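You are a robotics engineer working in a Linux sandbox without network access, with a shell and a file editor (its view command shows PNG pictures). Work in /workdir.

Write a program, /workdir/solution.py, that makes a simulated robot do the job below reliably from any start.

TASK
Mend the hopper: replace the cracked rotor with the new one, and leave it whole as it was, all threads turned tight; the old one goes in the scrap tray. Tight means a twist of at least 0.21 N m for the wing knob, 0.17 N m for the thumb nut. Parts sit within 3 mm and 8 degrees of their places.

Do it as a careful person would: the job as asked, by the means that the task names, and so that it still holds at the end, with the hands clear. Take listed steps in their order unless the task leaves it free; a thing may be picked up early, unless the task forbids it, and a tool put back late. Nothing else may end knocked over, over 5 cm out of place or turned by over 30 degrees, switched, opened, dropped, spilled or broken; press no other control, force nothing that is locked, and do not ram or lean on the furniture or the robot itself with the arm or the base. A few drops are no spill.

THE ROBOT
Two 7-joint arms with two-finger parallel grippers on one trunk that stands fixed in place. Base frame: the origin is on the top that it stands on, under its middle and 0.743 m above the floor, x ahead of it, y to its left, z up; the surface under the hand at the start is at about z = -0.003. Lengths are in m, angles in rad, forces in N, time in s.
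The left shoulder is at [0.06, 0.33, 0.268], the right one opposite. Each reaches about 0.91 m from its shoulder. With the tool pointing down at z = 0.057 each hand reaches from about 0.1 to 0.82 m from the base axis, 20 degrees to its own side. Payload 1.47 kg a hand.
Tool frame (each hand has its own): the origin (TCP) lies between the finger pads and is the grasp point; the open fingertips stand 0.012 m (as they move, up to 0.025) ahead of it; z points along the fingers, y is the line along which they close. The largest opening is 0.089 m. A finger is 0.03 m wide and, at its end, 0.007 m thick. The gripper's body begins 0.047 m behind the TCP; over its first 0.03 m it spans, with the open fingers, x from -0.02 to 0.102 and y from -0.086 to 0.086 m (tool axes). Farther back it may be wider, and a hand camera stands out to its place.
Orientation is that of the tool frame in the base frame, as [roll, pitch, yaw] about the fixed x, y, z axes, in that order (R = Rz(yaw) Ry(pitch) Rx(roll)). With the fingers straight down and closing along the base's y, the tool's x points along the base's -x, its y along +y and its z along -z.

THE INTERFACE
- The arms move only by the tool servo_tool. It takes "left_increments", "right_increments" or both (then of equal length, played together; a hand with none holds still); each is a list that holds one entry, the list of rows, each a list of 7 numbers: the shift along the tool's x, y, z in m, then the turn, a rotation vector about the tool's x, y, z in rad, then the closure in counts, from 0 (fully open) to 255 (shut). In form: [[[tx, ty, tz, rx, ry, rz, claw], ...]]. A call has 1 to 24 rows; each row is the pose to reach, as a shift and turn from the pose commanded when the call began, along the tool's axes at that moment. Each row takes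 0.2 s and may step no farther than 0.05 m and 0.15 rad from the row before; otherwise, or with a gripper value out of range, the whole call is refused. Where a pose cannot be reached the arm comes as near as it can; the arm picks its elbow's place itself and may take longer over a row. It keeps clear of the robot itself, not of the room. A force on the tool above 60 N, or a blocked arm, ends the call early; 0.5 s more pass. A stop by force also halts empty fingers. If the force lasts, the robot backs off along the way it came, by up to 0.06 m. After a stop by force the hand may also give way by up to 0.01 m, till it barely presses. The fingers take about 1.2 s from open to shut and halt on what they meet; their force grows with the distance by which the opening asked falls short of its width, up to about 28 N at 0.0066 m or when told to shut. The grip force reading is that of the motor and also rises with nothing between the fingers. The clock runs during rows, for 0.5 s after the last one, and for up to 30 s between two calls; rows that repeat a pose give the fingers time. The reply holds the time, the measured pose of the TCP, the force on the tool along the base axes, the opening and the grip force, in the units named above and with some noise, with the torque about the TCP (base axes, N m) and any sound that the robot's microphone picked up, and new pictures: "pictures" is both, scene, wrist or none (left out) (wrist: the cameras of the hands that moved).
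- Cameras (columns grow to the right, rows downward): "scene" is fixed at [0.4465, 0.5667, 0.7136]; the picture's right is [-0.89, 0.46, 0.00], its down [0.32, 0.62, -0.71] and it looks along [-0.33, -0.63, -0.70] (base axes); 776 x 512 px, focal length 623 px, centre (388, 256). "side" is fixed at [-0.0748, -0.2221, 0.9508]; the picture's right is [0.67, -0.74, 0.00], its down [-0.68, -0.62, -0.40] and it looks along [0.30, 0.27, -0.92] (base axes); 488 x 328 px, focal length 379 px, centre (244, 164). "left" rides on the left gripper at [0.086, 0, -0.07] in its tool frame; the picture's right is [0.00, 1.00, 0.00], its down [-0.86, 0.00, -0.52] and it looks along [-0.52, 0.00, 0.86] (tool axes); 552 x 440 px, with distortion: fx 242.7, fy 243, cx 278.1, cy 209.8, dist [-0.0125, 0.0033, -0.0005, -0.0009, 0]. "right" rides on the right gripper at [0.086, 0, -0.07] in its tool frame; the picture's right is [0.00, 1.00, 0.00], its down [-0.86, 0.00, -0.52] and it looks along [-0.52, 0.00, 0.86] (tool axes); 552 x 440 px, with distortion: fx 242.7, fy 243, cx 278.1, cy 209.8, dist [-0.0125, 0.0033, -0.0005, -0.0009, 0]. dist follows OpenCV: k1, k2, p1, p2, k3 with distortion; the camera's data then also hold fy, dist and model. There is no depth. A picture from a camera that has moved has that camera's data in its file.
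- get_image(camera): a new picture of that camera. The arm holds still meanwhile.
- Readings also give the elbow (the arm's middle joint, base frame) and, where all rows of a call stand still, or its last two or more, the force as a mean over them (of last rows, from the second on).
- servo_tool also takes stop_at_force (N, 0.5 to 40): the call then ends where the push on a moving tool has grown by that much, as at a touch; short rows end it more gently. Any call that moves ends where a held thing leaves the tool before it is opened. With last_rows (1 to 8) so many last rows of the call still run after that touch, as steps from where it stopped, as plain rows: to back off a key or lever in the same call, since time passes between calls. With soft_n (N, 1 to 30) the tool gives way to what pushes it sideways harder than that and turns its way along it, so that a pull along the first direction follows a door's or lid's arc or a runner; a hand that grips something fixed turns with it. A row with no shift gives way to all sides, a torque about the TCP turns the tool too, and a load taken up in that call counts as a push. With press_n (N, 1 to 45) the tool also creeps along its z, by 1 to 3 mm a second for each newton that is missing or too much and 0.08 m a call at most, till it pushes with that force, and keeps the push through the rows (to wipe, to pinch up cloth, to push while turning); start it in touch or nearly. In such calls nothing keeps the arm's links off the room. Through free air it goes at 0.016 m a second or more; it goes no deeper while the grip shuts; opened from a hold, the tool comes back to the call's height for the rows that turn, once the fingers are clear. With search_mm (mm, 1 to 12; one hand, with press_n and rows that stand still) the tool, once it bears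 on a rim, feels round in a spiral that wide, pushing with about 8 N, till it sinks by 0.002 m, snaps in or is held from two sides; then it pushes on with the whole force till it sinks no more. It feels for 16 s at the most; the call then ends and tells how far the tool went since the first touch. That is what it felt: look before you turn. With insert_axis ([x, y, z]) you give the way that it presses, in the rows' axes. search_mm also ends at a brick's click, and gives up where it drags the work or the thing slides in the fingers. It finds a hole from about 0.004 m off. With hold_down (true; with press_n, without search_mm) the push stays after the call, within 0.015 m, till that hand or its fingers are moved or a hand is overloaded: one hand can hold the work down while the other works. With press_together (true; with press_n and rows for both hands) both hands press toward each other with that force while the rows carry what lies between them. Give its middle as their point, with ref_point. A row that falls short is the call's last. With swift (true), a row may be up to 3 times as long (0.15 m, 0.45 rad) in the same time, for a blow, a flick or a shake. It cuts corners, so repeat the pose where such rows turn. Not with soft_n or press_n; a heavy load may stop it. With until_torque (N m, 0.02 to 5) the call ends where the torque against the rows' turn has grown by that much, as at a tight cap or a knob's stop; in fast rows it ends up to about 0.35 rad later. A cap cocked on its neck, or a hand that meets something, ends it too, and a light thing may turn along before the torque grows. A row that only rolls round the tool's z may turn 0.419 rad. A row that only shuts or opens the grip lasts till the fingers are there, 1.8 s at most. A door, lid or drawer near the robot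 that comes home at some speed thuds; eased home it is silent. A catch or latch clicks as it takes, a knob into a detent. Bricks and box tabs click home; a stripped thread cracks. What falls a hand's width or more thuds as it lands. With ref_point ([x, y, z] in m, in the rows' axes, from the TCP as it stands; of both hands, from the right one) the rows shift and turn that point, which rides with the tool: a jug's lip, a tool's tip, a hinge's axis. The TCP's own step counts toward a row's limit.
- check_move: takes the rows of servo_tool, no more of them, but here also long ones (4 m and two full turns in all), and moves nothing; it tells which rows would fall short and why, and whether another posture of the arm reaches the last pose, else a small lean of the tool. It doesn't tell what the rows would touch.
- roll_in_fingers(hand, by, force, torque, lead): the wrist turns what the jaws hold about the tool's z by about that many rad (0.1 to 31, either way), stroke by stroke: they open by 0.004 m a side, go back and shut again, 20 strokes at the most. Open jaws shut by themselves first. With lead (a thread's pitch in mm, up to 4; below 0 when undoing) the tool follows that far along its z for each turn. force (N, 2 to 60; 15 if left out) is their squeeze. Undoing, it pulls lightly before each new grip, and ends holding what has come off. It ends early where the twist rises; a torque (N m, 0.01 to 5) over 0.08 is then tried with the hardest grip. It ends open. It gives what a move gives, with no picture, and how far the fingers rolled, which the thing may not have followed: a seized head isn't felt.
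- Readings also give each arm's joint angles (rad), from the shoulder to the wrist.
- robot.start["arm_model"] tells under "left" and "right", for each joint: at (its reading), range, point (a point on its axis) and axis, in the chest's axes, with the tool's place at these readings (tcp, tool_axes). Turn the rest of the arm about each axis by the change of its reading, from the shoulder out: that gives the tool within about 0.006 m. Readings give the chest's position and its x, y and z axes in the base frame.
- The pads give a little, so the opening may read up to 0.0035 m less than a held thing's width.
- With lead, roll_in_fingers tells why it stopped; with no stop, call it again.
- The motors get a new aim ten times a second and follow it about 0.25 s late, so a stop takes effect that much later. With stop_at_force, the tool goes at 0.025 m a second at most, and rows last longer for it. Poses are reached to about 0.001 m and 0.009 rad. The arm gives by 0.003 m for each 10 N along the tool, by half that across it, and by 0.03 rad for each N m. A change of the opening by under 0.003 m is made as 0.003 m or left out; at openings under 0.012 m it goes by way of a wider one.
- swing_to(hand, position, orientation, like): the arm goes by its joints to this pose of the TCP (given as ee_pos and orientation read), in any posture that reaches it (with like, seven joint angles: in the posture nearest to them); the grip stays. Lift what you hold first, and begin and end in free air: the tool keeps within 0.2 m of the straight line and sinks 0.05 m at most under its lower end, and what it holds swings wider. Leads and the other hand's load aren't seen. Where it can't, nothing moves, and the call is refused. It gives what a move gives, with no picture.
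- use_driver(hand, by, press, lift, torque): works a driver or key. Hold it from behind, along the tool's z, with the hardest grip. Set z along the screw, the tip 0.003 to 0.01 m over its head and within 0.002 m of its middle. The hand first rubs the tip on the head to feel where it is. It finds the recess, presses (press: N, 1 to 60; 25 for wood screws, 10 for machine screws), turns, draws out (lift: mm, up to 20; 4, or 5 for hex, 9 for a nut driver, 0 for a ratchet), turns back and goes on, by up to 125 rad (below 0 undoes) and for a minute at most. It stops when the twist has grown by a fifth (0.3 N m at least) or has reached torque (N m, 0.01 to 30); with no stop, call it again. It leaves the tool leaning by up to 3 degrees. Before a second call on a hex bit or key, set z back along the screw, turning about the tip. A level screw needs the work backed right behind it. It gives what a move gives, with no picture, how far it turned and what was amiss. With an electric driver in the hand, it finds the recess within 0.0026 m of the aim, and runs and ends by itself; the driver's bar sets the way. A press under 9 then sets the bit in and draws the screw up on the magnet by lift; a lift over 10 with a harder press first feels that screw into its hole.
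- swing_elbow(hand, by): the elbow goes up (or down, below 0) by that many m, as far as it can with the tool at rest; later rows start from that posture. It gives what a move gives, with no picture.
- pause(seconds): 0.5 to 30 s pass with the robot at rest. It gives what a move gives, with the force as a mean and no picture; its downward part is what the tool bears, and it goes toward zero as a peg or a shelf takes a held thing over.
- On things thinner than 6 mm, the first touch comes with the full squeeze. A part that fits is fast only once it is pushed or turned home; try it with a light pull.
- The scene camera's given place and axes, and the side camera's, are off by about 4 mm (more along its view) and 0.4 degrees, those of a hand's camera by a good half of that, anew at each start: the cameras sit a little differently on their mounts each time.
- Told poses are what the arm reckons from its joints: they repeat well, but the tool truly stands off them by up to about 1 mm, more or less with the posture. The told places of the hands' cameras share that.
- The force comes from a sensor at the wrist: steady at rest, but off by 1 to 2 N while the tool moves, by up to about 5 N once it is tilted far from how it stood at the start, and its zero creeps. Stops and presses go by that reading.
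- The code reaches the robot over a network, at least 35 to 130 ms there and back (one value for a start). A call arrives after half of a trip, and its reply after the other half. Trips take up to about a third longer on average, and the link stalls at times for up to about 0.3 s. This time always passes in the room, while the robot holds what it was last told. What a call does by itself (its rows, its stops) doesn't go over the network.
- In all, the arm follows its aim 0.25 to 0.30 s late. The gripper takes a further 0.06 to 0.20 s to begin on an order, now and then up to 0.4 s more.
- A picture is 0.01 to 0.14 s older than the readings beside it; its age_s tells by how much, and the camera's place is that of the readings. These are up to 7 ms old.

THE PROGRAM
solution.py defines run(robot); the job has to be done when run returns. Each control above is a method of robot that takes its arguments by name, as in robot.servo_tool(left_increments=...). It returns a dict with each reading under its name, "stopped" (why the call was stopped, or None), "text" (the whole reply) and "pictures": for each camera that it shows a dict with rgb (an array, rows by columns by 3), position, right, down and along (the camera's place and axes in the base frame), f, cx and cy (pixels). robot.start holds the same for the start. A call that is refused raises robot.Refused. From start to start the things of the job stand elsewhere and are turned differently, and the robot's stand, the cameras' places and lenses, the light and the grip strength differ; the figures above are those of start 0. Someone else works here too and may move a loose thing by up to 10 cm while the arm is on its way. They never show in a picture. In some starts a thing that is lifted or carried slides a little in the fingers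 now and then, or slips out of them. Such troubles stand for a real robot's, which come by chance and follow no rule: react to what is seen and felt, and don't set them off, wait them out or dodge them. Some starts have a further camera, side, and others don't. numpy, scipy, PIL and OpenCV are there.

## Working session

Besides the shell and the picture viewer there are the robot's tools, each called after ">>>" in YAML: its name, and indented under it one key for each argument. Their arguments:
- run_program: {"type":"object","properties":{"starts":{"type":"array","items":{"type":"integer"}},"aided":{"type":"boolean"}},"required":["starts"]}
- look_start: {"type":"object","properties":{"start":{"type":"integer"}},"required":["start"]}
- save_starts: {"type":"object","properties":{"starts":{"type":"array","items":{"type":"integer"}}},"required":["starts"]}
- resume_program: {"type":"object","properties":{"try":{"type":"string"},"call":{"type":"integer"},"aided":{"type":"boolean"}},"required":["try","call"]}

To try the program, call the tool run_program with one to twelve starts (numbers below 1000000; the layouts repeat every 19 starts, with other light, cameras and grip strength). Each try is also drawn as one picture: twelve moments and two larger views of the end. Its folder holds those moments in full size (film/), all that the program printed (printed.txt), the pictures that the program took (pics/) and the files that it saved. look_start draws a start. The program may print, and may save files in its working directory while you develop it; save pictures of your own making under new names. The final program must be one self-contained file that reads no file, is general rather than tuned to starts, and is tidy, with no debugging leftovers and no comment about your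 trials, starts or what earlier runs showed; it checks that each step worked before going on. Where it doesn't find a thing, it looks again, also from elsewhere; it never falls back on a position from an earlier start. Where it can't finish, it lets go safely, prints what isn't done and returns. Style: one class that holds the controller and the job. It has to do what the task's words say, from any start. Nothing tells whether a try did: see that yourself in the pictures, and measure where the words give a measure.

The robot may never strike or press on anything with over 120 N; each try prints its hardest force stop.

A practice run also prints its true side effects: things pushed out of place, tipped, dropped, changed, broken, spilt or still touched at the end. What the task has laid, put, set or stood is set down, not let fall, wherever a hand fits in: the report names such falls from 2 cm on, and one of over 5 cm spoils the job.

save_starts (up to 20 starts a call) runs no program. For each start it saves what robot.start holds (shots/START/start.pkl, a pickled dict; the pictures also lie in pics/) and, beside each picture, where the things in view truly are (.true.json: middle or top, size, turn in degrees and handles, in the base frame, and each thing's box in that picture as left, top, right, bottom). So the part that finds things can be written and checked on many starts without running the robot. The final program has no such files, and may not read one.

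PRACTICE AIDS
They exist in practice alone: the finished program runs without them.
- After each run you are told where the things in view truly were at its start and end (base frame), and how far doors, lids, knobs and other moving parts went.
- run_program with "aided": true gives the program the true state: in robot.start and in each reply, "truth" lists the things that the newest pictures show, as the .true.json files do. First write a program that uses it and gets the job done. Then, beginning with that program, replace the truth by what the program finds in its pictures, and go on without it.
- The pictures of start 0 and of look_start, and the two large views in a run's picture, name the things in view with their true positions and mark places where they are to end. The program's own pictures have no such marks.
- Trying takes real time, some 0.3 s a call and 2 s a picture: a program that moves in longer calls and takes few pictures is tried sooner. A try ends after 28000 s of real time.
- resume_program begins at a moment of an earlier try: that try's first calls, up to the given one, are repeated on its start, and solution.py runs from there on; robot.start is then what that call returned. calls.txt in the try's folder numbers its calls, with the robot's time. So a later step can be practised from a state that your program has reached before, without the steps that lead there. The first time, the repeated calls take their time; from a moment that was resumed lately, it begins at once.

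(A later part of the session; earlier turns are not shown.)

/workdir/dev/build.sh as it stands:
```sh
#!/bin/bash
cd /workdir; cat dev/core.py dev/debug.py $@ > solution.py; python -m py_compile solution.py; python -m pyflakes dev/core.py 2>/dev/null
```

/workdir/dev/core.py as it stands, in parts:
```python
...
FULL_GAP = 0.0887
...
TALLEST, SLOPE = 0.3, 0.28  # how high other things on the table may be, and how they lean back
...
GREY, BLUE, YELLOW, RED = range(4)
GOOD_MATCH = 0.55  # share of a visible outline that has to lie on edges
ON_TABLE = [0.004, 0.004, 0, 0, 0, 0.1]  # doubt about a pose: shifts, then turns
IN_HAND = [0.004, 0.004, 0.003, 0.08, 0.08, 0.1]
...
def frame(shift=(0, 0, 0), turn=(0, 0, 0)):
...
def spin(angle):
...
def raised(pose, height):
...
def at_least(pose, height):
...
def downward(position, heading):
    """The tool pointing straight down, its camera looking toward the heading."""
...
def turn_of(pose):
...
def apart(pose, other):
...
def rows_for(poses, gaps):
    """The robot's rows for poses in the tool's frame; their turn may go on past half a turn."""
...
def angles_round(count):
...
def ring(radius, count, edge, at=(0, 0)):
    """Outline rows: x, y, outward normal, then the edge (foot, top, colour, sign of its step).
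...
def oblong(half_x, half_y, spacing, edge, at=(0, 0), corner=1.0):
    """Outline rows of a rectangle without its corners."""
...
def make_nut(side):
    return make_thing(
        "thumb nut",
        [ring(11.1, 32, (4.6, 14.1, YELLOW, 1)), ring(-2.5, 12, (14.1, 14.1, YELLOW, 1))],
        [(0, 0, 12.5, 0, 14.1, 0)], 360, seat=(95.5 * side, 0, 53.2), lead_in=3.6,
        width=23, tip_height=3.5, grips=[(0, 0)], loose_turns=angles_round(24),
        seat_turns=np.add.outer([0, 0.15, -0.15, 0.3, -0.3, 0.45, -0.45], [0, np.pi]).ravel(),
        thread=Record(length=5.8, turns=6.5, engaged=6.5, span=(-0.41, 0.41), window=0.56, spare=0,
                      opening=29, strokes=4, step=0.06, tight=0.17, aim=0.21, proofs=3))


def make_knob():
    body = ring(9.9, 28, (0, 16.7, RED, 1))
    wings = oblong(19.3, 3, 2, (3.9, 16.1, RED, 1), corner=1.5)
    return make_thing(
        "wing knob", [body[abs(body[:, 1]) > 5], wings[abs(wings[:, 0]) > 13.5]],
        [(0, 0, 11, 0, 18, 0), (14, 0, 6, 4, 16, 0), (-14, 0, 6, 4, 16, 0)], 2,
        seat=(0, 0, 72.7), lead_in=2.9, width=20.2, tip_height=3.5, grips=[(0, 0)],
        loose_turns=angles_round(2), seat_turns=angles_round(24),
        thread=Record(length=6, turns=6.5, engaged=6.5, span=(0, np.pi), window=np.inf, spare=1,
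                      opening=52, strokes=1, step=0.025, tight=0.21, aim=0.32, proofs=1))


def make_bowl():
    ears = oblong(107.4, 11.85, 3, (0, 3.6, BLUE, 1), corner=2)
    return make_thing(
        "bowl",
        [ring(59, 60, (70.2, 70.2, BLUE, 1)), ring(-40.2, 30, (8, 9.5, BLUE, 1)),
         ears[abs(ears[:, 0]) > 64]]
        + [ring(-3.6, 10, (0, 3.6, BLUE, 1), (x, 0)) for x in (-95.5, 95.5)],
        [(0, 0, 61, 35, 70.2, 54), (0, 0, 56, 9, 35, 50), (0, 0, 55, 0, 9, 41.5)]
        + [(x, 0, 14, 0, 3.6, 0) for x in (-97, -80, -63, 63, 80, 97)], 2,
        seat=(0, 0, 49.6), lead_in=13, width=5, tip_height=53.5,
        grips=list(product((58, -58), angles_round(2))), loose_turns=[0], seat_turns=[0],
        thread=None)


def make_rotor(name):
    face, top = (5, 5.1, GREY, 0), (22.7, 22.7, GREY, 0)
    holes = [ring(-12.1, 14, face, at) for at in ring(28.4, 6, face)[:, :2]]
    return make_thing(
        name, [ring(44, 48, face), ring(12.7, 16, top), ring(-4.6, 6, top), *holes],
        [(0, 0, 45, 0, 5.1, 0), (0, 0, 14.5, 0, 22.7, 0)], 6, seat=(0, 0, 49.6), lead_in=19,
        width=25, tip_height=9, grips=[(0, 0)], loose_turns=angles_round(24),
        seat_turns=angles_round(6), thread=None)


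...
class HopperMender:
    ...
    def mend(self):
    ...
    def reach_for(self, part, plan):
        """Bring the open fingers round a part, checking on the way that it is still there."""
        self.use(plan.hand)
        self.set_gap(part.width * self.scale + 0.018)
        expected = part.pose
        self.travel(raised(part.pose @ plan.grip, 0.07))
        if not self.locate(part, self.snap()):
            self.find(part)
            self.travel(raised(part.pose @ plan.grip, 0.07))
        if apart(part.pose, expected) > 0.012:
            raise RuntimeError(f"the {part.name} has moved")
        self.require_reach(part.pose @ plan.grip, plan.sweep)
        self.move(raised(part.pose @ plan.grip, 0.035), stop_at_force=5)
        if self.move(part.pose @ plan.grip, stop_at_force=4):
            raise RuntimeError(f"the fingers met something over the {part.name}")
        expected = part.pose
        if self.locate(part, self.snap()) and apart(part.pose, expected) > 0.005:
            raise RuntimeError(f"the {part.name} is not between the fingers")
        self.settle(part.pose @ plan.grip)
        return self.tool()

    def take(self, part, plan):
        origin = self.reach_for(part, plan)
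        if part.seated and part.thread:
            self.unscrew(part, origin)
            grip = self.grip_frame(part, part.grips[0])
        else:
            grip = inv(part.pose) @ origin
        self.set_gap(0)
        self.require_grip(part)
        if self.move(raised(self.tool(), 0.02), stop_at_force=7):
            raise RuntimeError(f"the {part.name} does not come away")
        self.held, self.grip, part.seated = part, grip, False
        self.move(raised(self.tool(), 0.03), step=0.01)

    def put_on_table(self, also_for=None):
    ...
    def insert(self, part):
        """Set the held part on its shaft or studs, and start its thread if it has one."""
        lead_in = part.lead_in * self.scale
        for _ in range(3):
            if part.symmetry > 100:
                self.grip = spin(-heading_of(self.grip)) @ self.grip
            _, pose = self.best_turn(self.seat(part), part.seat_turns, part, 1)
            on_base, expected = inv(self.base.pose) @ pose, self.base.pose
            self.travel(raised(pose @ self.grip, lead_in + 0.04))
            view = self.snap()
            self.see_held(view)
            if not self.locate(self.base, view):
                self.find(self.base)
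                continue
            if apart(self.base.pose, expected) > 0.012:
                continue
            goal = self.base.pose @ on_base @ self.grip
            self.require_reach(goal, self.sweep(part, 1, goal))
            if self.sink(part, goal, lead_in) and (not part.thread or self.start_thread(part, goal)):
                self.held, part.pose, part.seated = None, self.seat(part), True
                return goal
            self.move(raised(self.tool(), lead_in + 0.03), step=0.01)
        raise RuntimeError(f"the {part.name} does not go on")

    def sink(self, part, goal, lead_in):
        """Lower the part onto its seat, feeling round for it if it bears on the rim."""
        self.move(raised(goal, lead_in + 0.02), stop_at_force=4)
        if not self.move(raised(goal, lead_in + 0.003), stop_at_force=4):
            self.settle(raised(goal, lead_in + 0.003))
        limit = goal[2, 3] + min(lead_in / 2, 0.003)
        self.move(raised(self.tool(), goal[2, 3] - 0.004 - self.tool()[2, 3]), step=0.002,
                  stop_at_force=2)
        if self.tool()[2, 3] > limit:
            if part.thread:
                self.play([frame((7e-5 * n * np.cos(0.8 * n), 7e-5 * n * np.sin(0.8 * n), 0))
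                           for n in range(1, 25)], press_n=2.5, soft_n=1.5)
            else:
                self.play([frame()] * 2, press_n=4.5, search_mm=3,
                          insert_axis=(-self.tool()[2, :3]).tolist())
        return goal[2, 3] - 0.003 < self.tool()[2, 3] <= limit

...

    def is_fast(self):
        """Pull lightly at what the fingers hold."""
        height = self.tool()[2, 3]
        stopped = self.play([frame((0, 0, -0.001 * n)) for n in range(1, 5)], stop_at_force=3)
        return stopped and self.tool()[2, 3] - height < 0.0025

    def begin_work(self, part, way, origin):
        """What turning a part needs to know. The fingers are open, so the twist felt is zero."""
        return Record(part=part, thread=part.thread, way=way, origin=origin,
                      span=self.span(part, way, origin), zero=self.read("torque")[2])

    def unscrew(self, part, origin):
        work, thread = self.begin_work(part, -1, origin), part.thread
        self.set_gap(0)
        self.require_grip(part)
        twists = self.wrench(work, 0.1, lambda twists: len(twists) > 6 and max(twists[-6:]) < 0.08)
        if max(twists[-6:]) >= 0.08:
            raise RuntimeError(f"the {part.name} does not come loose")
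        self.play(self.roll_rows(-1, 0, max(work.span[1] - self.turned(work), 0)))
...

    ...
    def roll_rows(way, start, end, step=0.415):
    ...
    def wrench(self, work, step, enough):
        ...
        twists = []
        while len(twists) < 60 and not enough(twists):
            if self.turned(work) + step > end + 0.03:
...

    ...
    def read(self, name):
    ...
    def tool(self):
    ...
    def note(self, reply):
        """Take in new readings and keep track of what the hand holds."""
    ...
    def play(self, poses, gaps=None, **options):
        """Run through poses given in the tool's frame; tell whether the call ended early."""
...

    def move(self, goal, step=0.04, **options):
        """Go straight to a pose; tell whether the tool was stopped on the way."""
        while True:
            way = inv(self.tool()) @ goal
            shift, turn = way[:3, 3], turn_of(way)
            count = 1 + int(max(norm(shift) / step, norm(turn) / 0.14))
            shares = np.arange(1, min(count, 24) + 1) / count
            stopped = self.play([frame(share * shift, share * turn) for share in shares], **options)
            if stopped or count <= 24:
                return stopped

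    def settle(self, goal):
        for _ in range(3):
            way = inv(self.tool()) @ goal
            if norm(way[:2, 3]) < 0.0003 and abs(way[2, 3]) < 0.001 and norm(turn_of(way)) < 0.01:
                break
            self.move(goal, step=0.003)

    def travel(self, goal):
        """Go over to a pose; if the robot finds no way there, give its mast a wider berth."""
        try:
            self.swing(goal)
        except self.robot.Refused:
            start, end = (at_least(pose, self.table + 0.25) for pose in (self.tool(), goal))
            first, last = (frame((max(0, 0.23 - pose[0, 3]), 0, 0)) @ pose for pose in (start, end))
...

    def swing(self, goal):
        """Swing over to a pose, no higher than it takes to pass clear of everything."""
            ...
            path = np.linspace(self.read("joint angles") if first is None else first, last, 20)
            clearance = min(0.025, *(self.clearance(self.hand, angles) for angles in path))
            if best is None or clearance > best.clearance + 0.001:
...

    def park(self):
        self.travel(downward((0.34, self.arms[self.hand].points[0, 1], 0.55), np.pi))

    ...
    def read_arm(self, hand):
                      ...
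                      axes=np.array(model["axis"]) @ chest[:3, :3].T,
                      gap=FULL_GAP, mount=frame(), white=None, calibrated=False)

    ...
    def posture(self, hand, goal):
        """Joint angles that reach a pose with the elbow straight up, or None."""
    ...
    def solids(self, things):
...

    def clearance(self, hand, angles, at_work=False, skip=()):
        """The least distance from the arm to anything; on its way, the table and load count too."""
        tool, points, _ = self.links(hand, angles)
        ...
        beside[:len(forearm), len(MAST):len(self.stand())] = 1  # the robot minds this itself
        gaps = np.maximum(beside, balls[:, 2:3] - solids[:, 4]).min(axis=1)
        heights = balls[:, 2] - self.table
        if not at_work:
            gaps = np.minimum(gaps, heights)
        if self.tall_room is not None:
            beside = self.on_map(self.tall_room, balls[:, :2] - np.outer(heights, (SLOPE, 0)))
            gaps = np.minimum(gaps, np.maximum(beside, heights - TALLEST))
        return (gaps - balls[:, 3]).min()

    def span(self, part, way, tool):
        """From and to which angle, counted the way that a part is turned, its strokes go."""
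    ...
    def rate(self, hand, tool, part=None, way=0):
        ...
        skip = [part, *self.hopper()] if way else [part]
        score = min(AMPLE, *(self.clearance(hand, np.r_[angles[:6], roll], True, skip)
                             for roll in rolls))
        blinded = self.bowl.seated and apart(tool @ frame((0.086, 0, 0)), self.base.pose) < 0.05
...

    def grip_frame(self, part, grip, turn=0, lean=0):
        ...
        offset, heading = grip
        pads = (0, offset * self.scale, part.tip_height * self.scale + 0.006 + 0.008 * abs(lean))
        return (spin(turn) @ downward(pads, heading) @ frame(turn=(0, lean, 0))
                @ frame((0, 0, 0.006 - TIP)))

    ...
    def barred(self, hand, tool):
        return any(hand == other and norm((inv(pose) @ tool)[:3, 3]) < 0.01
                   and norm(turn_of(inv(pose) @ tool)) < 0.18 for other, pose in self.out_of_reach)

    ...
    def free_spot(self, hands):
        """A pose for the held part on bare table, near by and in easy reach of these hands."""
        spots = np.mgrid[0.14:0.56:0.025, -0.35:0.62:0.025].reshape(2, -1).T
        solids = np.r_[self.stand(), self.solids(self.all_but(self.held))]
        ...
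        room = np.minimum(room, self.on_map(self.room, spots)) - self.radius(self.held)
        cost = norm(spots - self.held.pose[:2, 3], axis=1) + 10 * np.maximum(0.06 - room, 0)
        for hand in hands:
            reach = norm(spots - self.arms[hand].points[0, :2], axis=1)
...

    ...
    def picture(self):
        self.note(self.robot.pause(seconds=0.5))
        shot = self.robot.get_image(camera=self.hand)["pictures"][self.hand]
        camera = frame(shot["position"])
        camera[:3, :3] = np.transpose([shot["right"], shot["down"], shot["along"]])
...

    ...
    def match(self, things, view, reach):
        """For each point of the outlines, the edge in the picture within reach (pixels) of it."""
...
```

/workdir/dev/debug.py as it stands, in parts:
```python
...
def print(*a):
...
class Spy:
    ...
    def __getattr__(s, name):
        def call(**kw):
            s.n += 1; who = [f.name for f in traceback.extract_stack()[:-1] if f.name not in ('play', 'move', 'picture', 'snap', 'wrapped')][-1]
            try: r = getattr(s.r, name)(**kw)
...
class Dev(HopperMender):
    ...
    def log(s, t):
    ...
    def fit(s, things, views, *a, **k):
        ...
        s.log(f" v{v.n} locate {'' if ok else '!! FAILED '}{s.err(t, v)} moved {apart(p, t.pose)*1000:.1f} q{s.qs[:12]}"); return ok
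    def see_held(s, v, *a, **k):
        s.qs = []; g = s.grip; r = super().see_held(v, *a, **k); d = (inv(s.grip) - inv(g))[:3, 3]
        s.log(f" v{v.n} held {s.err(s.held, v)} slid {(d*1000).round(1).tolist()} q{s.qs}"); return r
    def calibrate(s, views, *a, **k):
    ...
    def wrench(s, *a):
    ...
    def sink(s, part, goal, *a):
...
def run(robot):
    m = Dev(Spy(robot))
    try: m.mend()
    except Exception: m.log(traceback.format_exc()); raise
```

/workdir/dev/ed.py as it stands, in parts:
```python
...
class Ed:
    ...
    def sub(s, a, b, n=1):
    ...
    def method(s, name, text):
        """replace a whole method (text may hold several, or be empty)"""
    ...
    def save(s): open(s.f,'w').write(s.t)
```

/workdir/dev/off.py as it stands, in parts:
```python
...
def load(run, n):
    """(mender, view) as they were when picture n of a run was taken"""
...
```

```bash
cd /workdir/dev; python - <<'E'
from ed import Ed
e=Ed()
e.sub("[ring(11.1, 32, (4.6, 14.1, YELLOW, 1)), ring(-2.5, 12, (14.1, 14.1, YELLOW, 1))]","[ring(11, 32, (5.1, 14.1, YELLOW, 1)), ring(-2.85, 12, (14.3, 14.3, YELLOW, 1))]")
e.sub("ring(9.9, 28, (0, 16.7, RED, 1))","ring(9.85, 28, (0, 17, RED, 1))").sub("oblong(19.3, 3, 2, (3.9, 16.1, RED, 1)","oblong(19.2, 3, 2, (3.3, 16.5, RED, 1)")
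e.sub("product((58, -58), angles_round(2))","product((56.2, -56.2), angles_round(2))")
e.sub("width=25, tip_height=9","width=25, tip_height=8")
e.sub("tight=0.17, aim=0.21, proofs=3","tight=0.17, proofs=4").sub("tight=0.21, aim=0.32, proofs=1","tight=0.21, proofs=8")
e.sub('''        twists = self.wrench(
            work, thread.step, lambda twists: sum(t >= thread.aim for t in twists) >= thread.proofs)
''','''        twists = self.wrench(work, thread.step, lambda twists: twists[-1] > 0.32
                             or sum(t >= thread.tight + 0.04 for t in twists) >= thread.proofs)
''')
e.sub("while len(twists) < 60 and not enough(twists):","while len(twists) < 60 and not (twists and enough(twists)):")
e.sub('''        pads = (0, offset * self.scale, part.tip_height * self.scale + 0.006 + 0.008 * abs(lean))
''','''        tips = part.tip_height - (0 if part.seated else 1.5)
        pads = (0, offset * self.scale, tips * self.scale + 0.006 + 0.008 * abs(lean))
''')
e.sub("            if self.sink(part, goal, lead_in) and (not part.thread or self.start_thread(part, goal)):\n",
'''            self.move(raised(goal, lead_in + 0.02), stop_at_force=4)
            if not self.move(raised(goal, lead_in + 0.003), stop_at_force=4):
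                self.settle(raised(goal, lead_in + 0.003))
            if self.start_thread(part, goal) if part.thread else self.slide_on(goal):
''')
e.method('sink','''
    def lower_to(self, height):
        """Go straight down to a touch, at most to just under this height; give how far over it."""
        self.move(raised(self.tool(), height - 0.004 - self.tool()[2, 3]), 0.002, stop_at_force=2)
        return self.tool()[2, 3] - height

    def slide_on(self, goal):
        """Lower the held part onto its seat, feeling round for it if it bears on the rim."""
        if self.lower_to(goal[2, 3]) > 0.003:
            self.play([frame()] * 2, press_n=4.5, search_mm=3,
                      insert_axis=(-self.tool()[2, :3]).tolist())
        return abs(self.tool()[2, 3] - goal[2, 3]) < 0.003
''')
e.method('start_thread','''
    def start_thread(self, part, goal):
        """Dab round till the part drops onto its thread; turn it back, then on till it catches."""
        lead_in, highest = part.lead_in * self.scale, -1
        back, ahead = self.span(part, 1, goal)
        for dab in range(12):
            if dab:
                offset = 0.0006 * np.sqrt(dab) * spin(2.4 * dab)[:3, 0]
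                self.move(at_least(self.tool(), goal[2, 3] + lead_in + 0.003))
                self.move(raised(frame(offset) @ goal, lead_in + 0.003))
            height = self.lower_to(goal[2, 3])
            highest = max(highest, height)
            if not -0.003 < height < lead_in + 0.003:
                break
            if not dab or height < max(lead_in / 2, highest - 0.0015):
                poses = self.roll_rows(1, 0, back) + self.roll_rows(1, back, min(ahead, 0.9), 0.2)
                self.play([frame((0, 0, 0.0001 * n)) @ pose for n, pose in enumerate(poses)])
                if self.is_fast():
                    return True
        return False
''')
e.method('is_fast','''
    def is_fast(self):
        """Pull lightly at what the fingers hold."""
        for steps in range(1, 7):
            self.play([frame((0, 0, -0.0006))])
            if self.arms[self.hand].free_force - self.read("ft_force")[2] > 2:
                self.play([frame((0, 0, 0.0006 * min(steps, 2)))])
                return True
        return False
''')
e.sub('''        self.note(self.robot.pause(seconds=0.5))
''','''        self.note(self.robot.pause(seconds=0.5))
        self.arms[self.hand].free_force = self.read("ft_force")[2]
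''')
e.sub("gap=FULL_GAP, mount=frame()","gap=FULL_GAP, free_force=0, mount=frame()")
e.method('move','''
    def move(self, goal, step=0.04, **options):
        """Go straight to a pose; tell whether the tool was stopped on the way."""
        for _ in range(4):
            way = inv(self.tool()) @ goal
            shift, turn = way[:3, 3], turn_of(way)
            count = 1 + int(max(norm(shift) / step, norm(turn) / 0.14))
            shares = np.arange(1, min(count, 24) + 1) / count
            if self.play([frame(share * shift, share * turn) for share in shares], **options):
                return True
            if count <= 24:
                break
        if norm((self.tool() - goal)[:3, 3]) > 0.008:
            self.out_of_reach.append((self.hand, goal))
            raise RuntimeError("the arm fell short")
        return False
''')
e.method('settle','''
    def settle(self, goal):
        for _ in range(4):
            way = inv(self.tool()) @ goal
            if norm(way[:2, 3]) < 0.0005 and abs(way[2, 3]) < 0.0012 and norm(turn_of(way)) < 0.012:
                break
            self.move(self.tool() @ frame(0.7 * way[:3, 3], 0.7 * turn_of(way)), step=0.003)
''')
e.sub('''        try:
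            self.swing(goal)
        except''','''        try:
            if not self.glide(goal):
                self.swing(goal)
        except''')
e.sub('''    def swing(self, goal):''','''    def glide(self, goal):
        """Go straight over to a near pose, as low as is clear; tell whether there is such a way."""
        start = self.tool()
        ends = [self.posture(self.hand, pose) for pose in (start, goal)]
        if apart(start, goal) > 0.3 or any(angles is None for angles in ends):
            return False
        wanted = np.minimum(*(self.gaps(self.hand, angles) for angles in ends)).clip(max=0.022)
        for height in max(start[2, 3], goal[2, 3]) + np.arange(0, 0.2, 0.015):
            first, last = (at_least(pose, height) for pose in (start, goal))
            way = inv(first) @ last
            path = [self.posture(self.hand, first @ frame(share * way[:3, 3], share * turn_of(way)))
                    for share in np.linspace(0, 1, 16)]
            if any(angles is None for angles in path) or abs(np.diff(path, axis=0)).max() > 0.4:
                return False
            if all((self.gaps(self.hand, angles) > wanted - 0.002).all() for angles in path):
                if not self.in_reach([first, last, goal]):
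                    return False
                for pose in (first, last, goal):
                    if norm(pose - self.tool()) > 0.01 and self.move(pose, step=0.02):
                        raise RuntimeError("the arm was stopped on its way")
                return True
        return False

    def swing(self, goal):''')
e.sub("min(0.025, *(self.clearance(self.hand, angles) for angles in path))","min(0.025, *(self.gaps(self.hand, angles).min() for angles in path))")
e.sub("self.clearance(hand, np.r_[angles[:6], roll], True, skip)\n","self.gaps(hand, np.r_[angles[:6], roll], True, skip).min()\n")
e.sub('''    def clearance(self, hand, angles, at_work=False, skip=()):
        """The least distance from the arm to anything; on its way, the table and load count too."""''','''    def gaps(self, hand, angles, at_work=False, skip=()):
        """From each piece of the arm to each obstacle; on its way, the table and load count too."""''')
e.sub('''        gaps = np.maximum(beside, balls[:, 2:3] - solids[:, 4]).min(axis=1)
''','''        gaps = np.maximum(beside, balls[:, 2:3] - solids[:, 4])
''')
e.sub("gaps = np.minimum(gaps, heights)","gaps = np.c_[gaps, heights]").sub("gaps = np.minimum(gaps, np.maximum(beside, heights - TALLEST))","gaps = np.c_[gaps, np.maximum(beside, heights - TALLEST)]")
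e.sub("return (gaps - balls[:, 3]).min()","return gaps - balls[:, 3:]")
e.method('require_reach','''
    def in_reach(self, poses):
        """Ask the robot whether the tool gets through these poses."""
        rows = rows_for([inv(self.tool()) @ pose for pose in poses], self.read("finger_gap"))
        reply = self.robot.check_move(**{f"{self.hand}_increments": [rows]})
        return "fall short" not in reply["text"]

    def require_reach(self, goal, sweep=(0, 0)):
        if not self.in_reach([goal @ spin(angle) for angle in np.linspace(*sweep, 6)]):
            self.out_of_reach.append((self.hand, goal))
            raise RuntimeError("the arm does not get there this way")
''')
e.sub('''        return any(hand == other and norm((inv(pose) @ tool)[:3, 3]) < 0.01
                   and''','''        return any(hand == other and apart(pose, tool) < 0.03
                   and''')
e.sub("downward((0.34, self.arms","downward((0.28, self.arms")
e.sub("10 * np.maximum(0.06 - room, 0)\n","10 * np.maximum(0.035 - room, 0)\n")
e.sub("np.mgrid[0.14:0.56:0.025, -0.35:0.62:0.025]","np.mgrid[0.2:0.56:0.02, -0.34:0.62:0.02]")
e.sub("        self.move(raised(self.tool(), 0.03), step=0.01)\n","        self.move(raised(self.tool(), part.lead_in * self.scale + 0.008), step=0.01)\n")
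e.method('see_held','''
    def best_of(self, thing, views, guesses, doubt, reach=6):
        """Fit a thing from several first guesses; leave it at the best, and give how good it is."""
        results = []
        for thing.pose in guesses:
            results.append((self.fit([thing], views, doubt, reach), thing.pose))
        quality, thing.pose = max(results, key=lambda result: result[0])
        return quality

    def see_held(self, view):
        """Measure how the held part sits in the fingers; it may have slid or tipped in them."""
        part = self.held
        turns = (0, 0.18, -0.18, 0.36, -0.36) if part.symmetry < 100 else (0,)
        guesses = [part.pose @ spin(turn) for turn in turns]
        quality, pose = self.best_of(part, [view], guesses, ON_TABLE), part.pose
        if quality < 0.9 or apart(pose, guesses[0]) > 0.0015:
            slides = [frame(view.tool[:3, :3] @ (x, 0, z))
                      for x in (0, 0.005, -0.005, 0.01, -0.01) for z in (0, 0.007)]
            guesses = [pose] + [slide @ guess for slide in slides for guess in guesses]
            freely = self.best_of(part, [view], guesses, IN_HAND, 10)
            change = inv(pose) @ part.pose
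            if freely > quality and (abs(change[2, 3]) > 0.002 or change[2, 2] < 0.9985
                                     or freely > quality + 0.2):
                quality, pose = freely, part.pose
        if quality >= GOOD_MATCH:
            self.grip = inv(pose) @ view.tool
        part.pose = view.tool @ inv(self.grip)
''')
e.save()
d=Ed('/workdir/dev/debug.py')
import re
d.t=re.sub(r"    def settle\(s, goal\):.*?(?=    def wrench)","",d.t,flags=re.S)
d.t=re.sub(r"    def sink\(s.*?(?=    def choose_grasp)",'''    def lower_to(s, h):
        r = super().lower_to(h); s.log(f" lower {r*1000:.1f}"); return r
''',d.t,flags=re.S)
d.sub("            s.n += 1; who","            if s.n > 1700: raise SystemError('watchdog')\n            s.n += 1; who")
d.sub("slid {(d*1000).round(1).tolist()} q{s.qs}","slid {(d*1000).round(1).tolist()} q{s.qs[0]}/{max(s.qs)}/{len(s.qs)}")
d.sub("    try: m.mend()\n","    try: m.mend(); m.log('END ' + str([(t['name'], t['centre'], t['tilt']) for c in ('scene', 'left') for t in robot.get_image(camera=c).get('truth', []) if t.get('tilt', 0) > 3]))\n")
d.save()
E
bash build.sh; tail -3 ../runs/024_start2/calls.txt | cut -c1-100; tail -3 ../runs/024_start2/log.txt | cut -c1-60; cat > t4.py <<'E'
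from off import *
import re
for f in sorted(glob.glob('/workdir/runs/024_start[09]/log.txt')):
    for l in open(f):
        k=re.match(r' v(\d+) held',l)
        if k:
            m,v=load(f.split('/')[-2],k[1]); p=m.held
            if p.name=='thumb nut': p.outline=make_nut(1).outline
            if p.name=='wing knob': p.outline=make_knob().outline
            g=m.grip; t=time.time(); m.see_held(v); d=(inv(m.grip)-inv(g))[:3,3]
            print(p.name,(d*1000).round(1),np.degrees(turn_of(g@inv(m.grip))).round(),round(time.time()-t,1))
E
python t4.py
```

```text
598 1428.1 s get_image
599 1429.0 s servo_tool
600 1432.2 s swing_to
== move the hand clear (call 598)
  #599 1429s swing r [156.5,181.0,165.8] y145 F[0.9,-1.0,0.3
  #600 1432s swing r [339.8,-330.1,550.5] y180 F[0.8,-1.0,0.
thumb nut [-0.1  0.   0. ] [-0.  0.  0.] 0.0
thumb nut [-0.6  0.2  0. ] [-0.  0. -0.] 0.0
bowl [-0.5  1.5 -0. ] [-0.  0. -0.] 0.6
wing knob [0.1 0.2 0. ] [ -0.  -0. -23.] 0.4
cracked rotor [ 0.8 -0.1  0. ] [ 0.  0. -1.] 0.6
new rotor [-0.3  0.5  0. ] [-0. -0.  0.] 0.6
wing knob [ 0.4  0.1 -0. ] [ 0. -0.  0.] 0.0
bowl [0.4 2.  0. ] [ 0. -0. -0.] 0.6
thumb nut [-0.8 -0.2  0. ] [-0.  0. -0.] 0.0
thumb nut [-0.3  0.7  0. ] [-0. -0. -0.] 0.0
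thumb nut [-0.9 -0.1 -0. ] [ 0.  0. -0.] 0.0
thumb nut [-1.8  0.1 -0. ] [-0. -0.  0.] 0.1
bowl [-0.1  2.9  6.4] [ 1.  1. -5.] 0.6
wing knob [-1.3  0.2  0. ] [ 0. -0.  9.] 0.4
cracked rotor [-0.4  0.3 -0. ] [-0. -0.  1.] 0.6
new rotor [ 0.2  0.5 -0. ] [0. 0. 0.] 0.6
wing knob [0.6 0.3 0. ] [ 0.  0. -1.] 0.4
bowl [-0.4  1.5  1.8] [ 0. -0.  0.] 0.6
```

>>> run_program:
  starts: [3,4,5,6,7,8,10,11,12,13,14,15]
  aided: true

```text
start 3: the program ran to its end; ended at 1511 s after 640 calls; force stops 0; side effects: none; picture: runs/025_start3/film.png
truly, at the start (base frame, m): hopper base middle [0.3, 0.184, 0.043], turned -69.0 degrees; rotor middle [0.249, 0.423, 0.011], turned 151.0 degrees; hopper bowl middle [0.3, 0.184, 0.09], turned -69.0 degrees; wing knob middle [0.3, 0.184, 0.088], turned -69.0 degrees; thumb nut middle [0.263, 0.28, 0.064], turned -69.0 degrees; thumb nut middle [0.337, 0.088, 0.064], turned -69.0 degrees; cracked rotor middle [0.3, 0.184, 0.064], turned -69.0 degrees; scrap tray top [0.309, -0.187, 0.003], turned -91.0 degrees; leaflet middle [0.596, 0.004, 0.129], turned -94.0 degrees; oil can middle [0.671, 0.595, 0.097], turned -71.0 degrees; scrap tray middle [0.309, -0.187, 0.011], turned -91.0 degrees
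truly, at the end (base frame, m): hopper base middle [0.298, 0.185, 0.043], turned -70.0 degrees; rotor middle [0.298, 0.185, 0.064], turned 110.0 degrees; hopper bowl middle [0.299, 0.185, 0.09], turned -70.0 degrees; wing knob middle [0.298, 0.185, 0.088], turned -27.0 degrees; thumb nut middle [0.262, 0.281, 0.064], turned -39.0 degrees; thumb nut middle [0.333, 0.089, 0.064], turned -1.0 degrees; cracked rotor middle [0.308, -0.188, 0.015], turned -121.0 degrees; scrap tray top [0.309, -0.187, 0.003], turned -91.0 degrees
The hopper is mended.

start 4: the program ran to its end; ended at 1318 s after 587 calls; force stops 0; side effects: none; picture: runs/025_start4/film.png
truly, at the start (base frame, m): hopper base middle [0.229, 0.064, 0.038], turned -147.0 degrees; rotor middle [0.332, 0.302, 0.006], turned 177.0 degrees; hopper bowl middle [0.229, 0.064, 0.086], turned -147.0 degrees; wing knob middle [0.229, 0.064, 0.083], turned -147.0 degrees; thumb nut middle [0.316, 0.121, 0.059], turned -147.0 degrees; thumb nut middle [0.141, 0.008, 0.059], turned -147.0 degrees; cracked rotor middle [0.229, 0.064, 0.06], turned -147.0 degrees; scrap tray top [0.314, -0.238, -0.003], turned -87.0 degrees; leaflet middle [0.557, -0.035, 0.127], turned -81.0 degrees; scrap tray middle [0.314, -0.238, 0.004], turned -87.0 degrees; oil can middle [0.621, 0.568, 0.09], turned -67.0 degrees
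truly, at the end (base frame, m): hopper base middle [0.228, 0.065, 0.038], turned -147.0 degrees; rotor middle [0.228, 0.065, 0.06], turned 92.0 degrees; hopper bowl middle [0.228, 0.065, 0.086], turned -147.0 degrees; wing knob middle [0.228, 0.065, 0.083], turned -129.0 degrees; thumb nut middle [0.316, 0.122, 0.059], turned 36.0 degrees; thumb nut middle [0.141, 0.009, 0.059], turned -81.0 degrees; cracked rotor middle [0.315, -0.238, 0.01], turned -177.0 degrees; scrap tray top [0.314, -0.238, -0.003], turned -87.0 degrees
The hopper is mended.

start 5: the program ran to its end; ended at 1645 s after 710 calls; force stops 0; side effects: none; picture: runs/025_start5/film.png
truly, at the start (base frame, m): hopper base middle [0.247, 0.118, 0.044], turned -61.0 degrees; rotor middle [0.201, 0.422, 0.011], turned -170.0 degrees; hopper bowl middle [0.247, 0.118, 0.093], turned -61.0 degrees; wing knob middle [0.247, 0.118, 0.091], turned -61.0 degrees; thumb nut middle [0.195, 0.212, 0.066], turned -61.0 degrees; thumb nut middle [0.3, 0.025, 0.066], turned -61.0 degrees; cracked rotor middle [0.247, 0.118, 0.066], turned -61.0 degrees; scrap tray top [0.304, -0.167, 0.002], turned -90.0 degrees; leaflet middle [0.554, 0.247, 0.137], turned -76.0 degrees; scrap tray middle [0.304, -0.167, 0.009], turned -90.0 degrees; oil can middle [0.643, 0.626, 0.092], turned -70.0 degrees
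truly, at the end (base frame, m): hopper base middle [0.246, 0.119, 0.044], turned -60.0 degrees; rotor middle [0.246, 0.119, 0.066], turned 121.0 degrees; hopper bowl middle [0.246, 0.119, 0.093], turned -60.0 degrees; wing knob middle [0.246, 0.119, 0.091], turned 25.0 degrees; thumb nut middle [0.193, 0.212, 0.066], turned -31.0 degrees; thumb nut middle [0.299, 0.026, 0.066], turned -32.0 degrees; cracked rotor middle [0.307, -0.167, 0.015], turned -89.0 degrees; scrap tray top [0.304, -0.167, 0.002], turned -90.0 degrees
The hopper is mended.

start 6: the program ran to its end; ended at 1463 s after 653 calls; force stops 0; side effects: none; picture: runs/025_start6/film.png
truly, at the start (base frame, m): hopper base middle [0.241, -0.004, 0.036], turned -44.0 degrees; rotor middle [0.313, 0.232, 0.004], turned -169.0 degrees; hopper bowl middle [0.241, -0.004, 0.084], turned -44.0 degrees; wing knob middle [0.241, -0.004, 0.081], turned -44.0 degrees; thumb nut middle [0.168, 0.069, 0.057], turned -44.0 degrees; thumb nut middle [0.315, -0.076, 0.057], turned -44.0 degrees; cracked rotor middle [0.241, -0.004, 0.058], turned -44.0 degrees; scrap tray top [0.325, -0.227, -0.004], turned -90.0 degrees; leaflet middle [0.56, 0.177, 0.134], turned -108.0 degrees; scrap tray middle [0.325, -0.227, 0.003], turned -90.0 degrees
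truly, at the end (base frame, m): hopper base middle [0.24, -0.001, 0.036], turned -45.0 degrees; rotor middle [0.24, -0.001, 0.058], turned 135.0 degrees; hopper bowl middle [0.241, -0.001, 0.084], turned -45.0 degrees; wing knob middle [0.24, -0.001, 0.081], turned 142.0 degrees; thumb nut middle [0.167, 0.072, 0.057], turned -2.0 degrees; thumb nut middle [0.314, -0.074, 0.057], turned -26.0 degrees; cracked rotor middle [0.327, -0.228, 0.008], turned -59.0 degrees; scrap tray top [0.325, -0.227, -0.004], turned -90.0 degrees
The hopper is mended.

start 7: the program ran to its end; ended at 1554 s after 725 calls; force stops 0; side effects: none; picture: runs/025_start7/film.png
truly, at the start (base frame, m): hopper base middle [0.33, 0.131, 0.037], turned -96.0 degrees; rotor middle [0.178, 0.371, 0.004], turned -68.0 degrees; hopper bowl middle [0.33, 0.131, 0.086], turned -96.0 degrees; wing knob middle [0.33, 0.131, 0.083], turned -96.0 degrees; thumb nut middle [0.342, 0.237, 0.058], turned -96.0 degrees; thumb nut middle [0.318, 0.026, 0.058], turned -96.0 degrees; cracked rotor middle [0.33, 0.131, 0.059], turned -96.0 degrees; scrap tray top [0.341, -0.181, -0.004], turned -83.0 degrees; leaflet middle [0.564, 0.2, 0.123], turned -76.0 degrees; scrap tray middle [0.341, -0.181, 0.003], turned -83.0 degrees; insulating tape middle [0.685, -0.321, 0.001], turned -83.0 degrees
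truly, at the end (base frame, m): hopper base middle [0.327, 0.133, 0.037], turned -97.0 degrees; rotor middle [0.328, 0.133, 0.059], turned -38.0 degrees; hopper bowl middle [0.327, 0.133, 0.085], turned -97.0 degrees; wing knob middle [0.327, 0.133, 0.083], turned 33.0 degrees; thumb nut middle [0.341, 0.239, 0.058], turned -112.0 degrees; thumb nut middle [0.314, 0.028, 0.058], turned -147.0 degrees; cracked rotor middle [0.34, -0.182, 0.008], turned -143.0 degrees; scrap tray top [0.341, -0.181, -0.004], turned -83.0 degrees
The hopper is mended.

start 8: the program ran to its end; ended at 1550 s after 689 calls; force stops 0; side effects: none; picture: runs/025_start8/film.png
truly, at the start (base frame, m): hopper base middle [0.242, -0.015, 0.037], turned -109.0 degrees; rotor middle [0.039, 0.212, 0.006], turned -92.0 degrees; hopper bowl middle [0.242, -0.015, 0.084], turned -109.0 degrees; wing knob middle [0.242, -0.015, 0.082], turned -109.0 degrees; thumb nut middle [0.274, 0.081, 0.058], turned -109.0 degrees; thumb nut middle [0.209, -0.112, 0.058], turned -109.0 degrees; cracked rotor middle [0.242, -0.015, 0.059], turned -109.0 degrees; scrap tray top [0.216, -0.271, -0.003], turned -88.0 degrees; leaflet middle [0.506, 0.031, 0.129], turned -88.0 degrees; scrap tray middle [0.216, -0.271, 0.004], turned -88.0 degrees; insulating tape middle [0.546, -0.442, 0.003], turned -88.0 degrees
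truly, at the end (base frame, m): hopper base middle [0.241, -0.015, 0.037], turned -109.0 degrees; rotor middle [0.241, -0.015, 0.059], turned -47.0 degrees; hopper bowl middle [0.241, -0.016, 0.084], turned -109.0 degrees; wing knob middle [0.241, -0.015, 0.082], turned -131.0 degrees; thumb nut middle [0.274, 0.082, 0.058], turned -15.0 degrees; thumb nut middle [0.209, -0.112, 0.058], turned -45.0 degrees; cracked rotor middle [0.215, -0.272, 0.01], turned -28.0 degrees; scrap tray top [0.216, -0.271, -0.003], turned -88.0 degrees
The hopper is mended.

start 10: the program ran to its end; ended at 1474 s after 641 calls; force stops 0; side effects: none; picture: runs/025_start10/film.png
truly, at the start (base frame, m): hopper base middle [0.326, 0.049, 0.034], turned -93.0 degrees; rotor middle [0.257, 0.395, 0.004], turned -150.0 degrees; hopper bowl middle [0.326, 0.049, 0.078], turned -93.0 degrees; wing knob middle [0.326, 0.049, 0.076], turned -93.0 degrees; thumb nut middle [0.332, 0.145, 0.053], turned -93.0 degrees; thumb nut middle [0.321, -0.046, 0.053], turned -93.0 degrees; cracked rotor middle [0.326, 0.049, 0.054], turned -93.0 degrees; scrap tray top [0.277, -0.202, -0.003], turned -95.0 degrees; leaflet middle [0.539, -0.031, 0.134], turned -98.0 degrees; scrap tray middle [0.277, -0.202, 0.004], turned -95.0 degrees; insulating tape middle [0.584, -0.412, 0.003], turned -95.0 degrees
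truly, at the end (base frame, m): hopper base middle [0.326, 0.05, 0.034], turned -94.0 degrees; rotor middle [0.326, 0.05, 0.054], turned 146.0 degrees; hopper bowl middle [0.326, 0.049, 0.078], turned -94.0 degrees; wing knob middle [0.326, 0.05, 0.076], turned -14.0 degrees; thumb nut middle [0.331, 0.145, 0.053], turned -77.0 degrees; thumb nut middle [0.32, -0.046, 0.053], turned -86.0 degrees; cracked rotor middle [0.278, -0.203, 0.008], turned -96.0 degrees; scrap tray top [0.277, -0.202, -0.003], turned -95.0 degrees
The hopper is mended.

start 11: the program ran to its end; ended at 1621 s after 735 calls; force stops 0; side effects: none; picture: runs/025_start11/film.png
truly, at the start (base frame, m): hopper base middle [0.246, 0.14, 0.04], turned -136.0 degrees; rotor middle [0.279, 0.401, 0.011], turned 18.0 degrees; hopper bowl middle [0.246, 0.14, 0.085], turned -136.0 degrees; wing knob middle [0.246, 0.14, 0.083], turned -136.0 degrees; thumb nut middle [0.316, 0.207, 0.06], turned -136.0 degrees; thumb nut middle [0.176, 0.073, 0.06], turned -136.0 degrees; cracked rotor middle [0.246, 0.14, 0.061], turned -136.0 degrees; scrap tray top [0.279, -0.233, 0.003], turned -86.0 degrees; leaflet middle [0.523, 0.123, 0.122], turned -98.0 degrees; scrap tray middle [0.279, -0.233, 0.009], turned -86.0 degrees
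truly, at the end (base frame, m): hopper base middle [0.243, 0.146, 0.04], turned -136.0 degrees; rotor middle [0.243, 0.145, 0.061], turned -75.0 degrees; hopper bowl middle [0.243, 0.146, 0.085], turned -136.0 degrees; wing knob middle [0.243, 0.146, 0.083], turned -131.0 degrees; thumb nut middle [0.313, 0.213, 0.06], turned -152.0 degrees; thumb nut middle [0.173, 0.078, 0.06], turned -63.0 degrees; cracked rotor middle [0.28, -0.232, 0.014], turned -176.0 degrees; scrap tray top [0.279, -0.233, 0.003], turned -86.0 degrees
The hopper is mended.

start 12: the program ran to its end; ended at 1271 s after 609 calls; force stops 0; side effects: none; picture: runs/025_start12/film.png
truly, at the start (base frame, m): hopper base middle [0.311, 0.119, 0.036], turned -100.0 degrees; rotor middle [0.234, 0.341, 0.006], turned -130.0 degrees; hopper bowl middle [0.311, 0.119, 0.08], turned -100.0 degrees; wing knob middle [0.311, 0.119, 0.078], turned -100.0 degrees; thumb nut middle [0.328, 0.214, 0.056], turned -100.0 degrees; thumb nut middle [0.294, 0.024, 0.056], turned -100.0 degrees; cracked rotor middle [0.311, 0.119, 0.056], turned -100.0 degrees; scrap tray top [0.218, -0.217, -0.002], turned -92.0 degrees; leaflet middle [0.522, 0.119, 0.132], turned -88.0 degrees; oil can middle [0.597, 0.557, 0.091], turned -72.0 degrees; scrap tray middle [0.218, -0.217, 0.005], turned -92.0 degrees; insulating tape middle [0.535, -0.411, 0.005], turned -92.0 degrees
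truly, at the end (base frame, m): hopper base middle [0.308, 0.121, 0.036], turned -101.0 degrees; rotor middle [0.308, 0.121, 0.056], turned -165.0 degrees; hopper bowl middle [0.308, 0.121, 0.08], turned -101.0 degrees; wing knob middle [0.308, 0.121, 0.078], turned 169.0 degrees; thumb nut middle [0.326, 0.216, 0.056], turned -28.0 degrees; thumb nut middle [0.29, 0.026, 0.056], turned -47.0 degrees; cracked rotor middle [0.217, -0.218, 0.01], turned -151.0 degrees; scrap tray top [0.218, -0.217, -0.002], turned -92.0 degrees
The hopper is mended.

start 13: the program ran to its end; ended at 1717 s after 725 calls; force stops 0; side effects: none; picture: runs/025_start13/film.png
truly, at the start (base frame, m): hopper base middle [0.176, 0.113, 0.032], turned -87.0 degrees; rotor middle [0.392, 0.295, 0.002], turned -165.0 degrees; hopper bowl middle [0.176, 0.113, 0.078], turned -87.0 degrees; wing knob middle [0.176, 0.113, 0.075], turned -87.0 degrees; thumb nut middle [0.171, 0.211, 0.053], turned -87.0 degrees; thumb nut middle [0.181, 0.015, 0.053], turned -87.0 degrees; cracked rotor middle [0.176, 0.113, 0.053], turned -87.0 degrees; scrap tray top [0.305, -0.143, -0.005], turned -87.0 degrees; leaflet middle [0.587, 0.109, 0.127], turned -88.0 degrees; scrap tray middle [0.305, -0.143, 0.002], turned -87.0 degrees
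truly, at the end (base frame, m): hopper base middle [0.171, 0.117, 0.032], turned -88.0 degrees; rotor middle [0.171, 0.118, 0.053], turned 152.0 degrees; hopper bowl middle [0.17, 0.117, 0.078], turned -88.0 degrees; wing knob middle [0.171, 0.117, 0.075], turned 44.0 degrees; thumb nut middle [0.167, 0.215, 0.053], turned -83.0 degrees; thumb nut middle [0.174, 0.02, 0.053], turned -32.0 degrees; cracked rotor middle [0.305, -0.145, 0.007], turned -119.0 degrees; scrap tray top [0.305, -0.143, -0.005], turned -87.0 degrees
The hopper is mended.

start 14: the program ran to its end; ended at 889 s after 527 calls; force stops 0; side effects: none; picture: runs/025_start14/film.png
truly, at the start (base frame, m): hopper base middle [0.267, 0.129, 0.034], turned -5.0 degrees; rotor middle [0.235, 0.482, 0.004], turned 173.0 degrees; hopper bowl middle [0.267, 0.129, 0.08], turned -5.0 degrees; wing knob middle [0.267, 0.129, 0.078], turned -5.0 degrees; thumb nut middle [0.169, 0.138, 0.054], turned -5.0 degrees; thumb nut middle [0.365, 0.12, 0.054], turned -5.0 degrees; cracked rotor middle [0.267, 0.129, 0.055], turned -5.0 degrees; scrap tray top [0.289, -0.11, -0.004], turned -84.0 degrees; leaflet middle [0.556, 0.304, 0.117], turned -87.0 degrees; scrap tray middle [0.289, -0.11, 0.003], turned -84.0 degrees; oil can middle [0.557, 0.71, 0.088], turned -64.0 degrees; insulating tape middle [0.63, -0.258, 0.002], turned -84.0 degrees
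truly, at the end (base frame, m): hopper base middle [0.267, 0.129, 0.034], turned -5.0 degrees; rotor middle [0.235, 0.482, 0.004], turned 173.0 degrees; hopper bowl middle [0.361, 0.6, 0.028], turned 1.0 degrees; wing knob middle [0.4, 0.28, 0.002], turned 180.0 degrees; thumb nut middle [0.321, 0.28, -0.001], turned 152.0 degrees; thumb nut middle [0.42, 0.02, -0.001], turned 14.0 degrees; cracked rotor middle [0.288, -0.11, 0.008], turned 5.0 degrees; scrap tray top [0.289, -0.11, -0.004], turned -84.0 degrees
Not done: fit the new rotor; fit the wing knob; fi

start 15: the program ran to its end; ended at 506 s after 241 calls; force stops 0; side effects: none; picture: runs/025_start15/film.png
truly, at the start (base frame, m): hopper base middle [0.242, 0.071, 0.041], turned -169.0 degrees; rotor middle [0.192, 0.329, 0.012], turned -25.0 degrees; hopper bowl middle [0.242, 0.071, 0.086], turned -169.0 degrees; wing knob middle [0.242, 0.071, 0.084], turned -169.0 degrees; thumb nut middle [0.337, 0.089, 0.061], turned -169.0 degrees; thumb nut middle [0.147, 0.052, 0.061], turned -169.0 degrees; cracked rotor middle [0.242, 0.071, 0.062], turned -169.0 degrees; scrap tray top [0.204, -0.185, 0.004], turned -96.0 degrees; leaflet middle [0.514, 0.048, 0.126], turned -88.0 degrees; scrap tray middle [0.204, -0.185, 0.011], turned -96.0 degrees; insulating tape middle [0.508, -0.398, 0.009], turned -96.0 degrees
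truly, at the end (base frame, m): hopper base middle [0.242, 0.071, 0.041], turned -169.0 degrees; rotor middle [0.192, 0.329, 0.012], turned -25.0 degrees; hopper bowl middle [0.242, 0.071, 0.086], turned -169.0 degrees; wing knob middle [0.242, 0.071, 0.084], turned -169.0 degrees; thumb nut middle [0.341, -0.04, 0.007], turned 26.0 degrees; thumb nut middle [0.126, 0.083, 0.014], turned 127.0 degrees; cracked rotor middle [0.242, 0.071, 0.062], turned -169.0 degrees; scrap tray top [0.204, -0.185, 0.004], turned -96.0 degrees
Not done: take off the thumb nut; take off the bow
```

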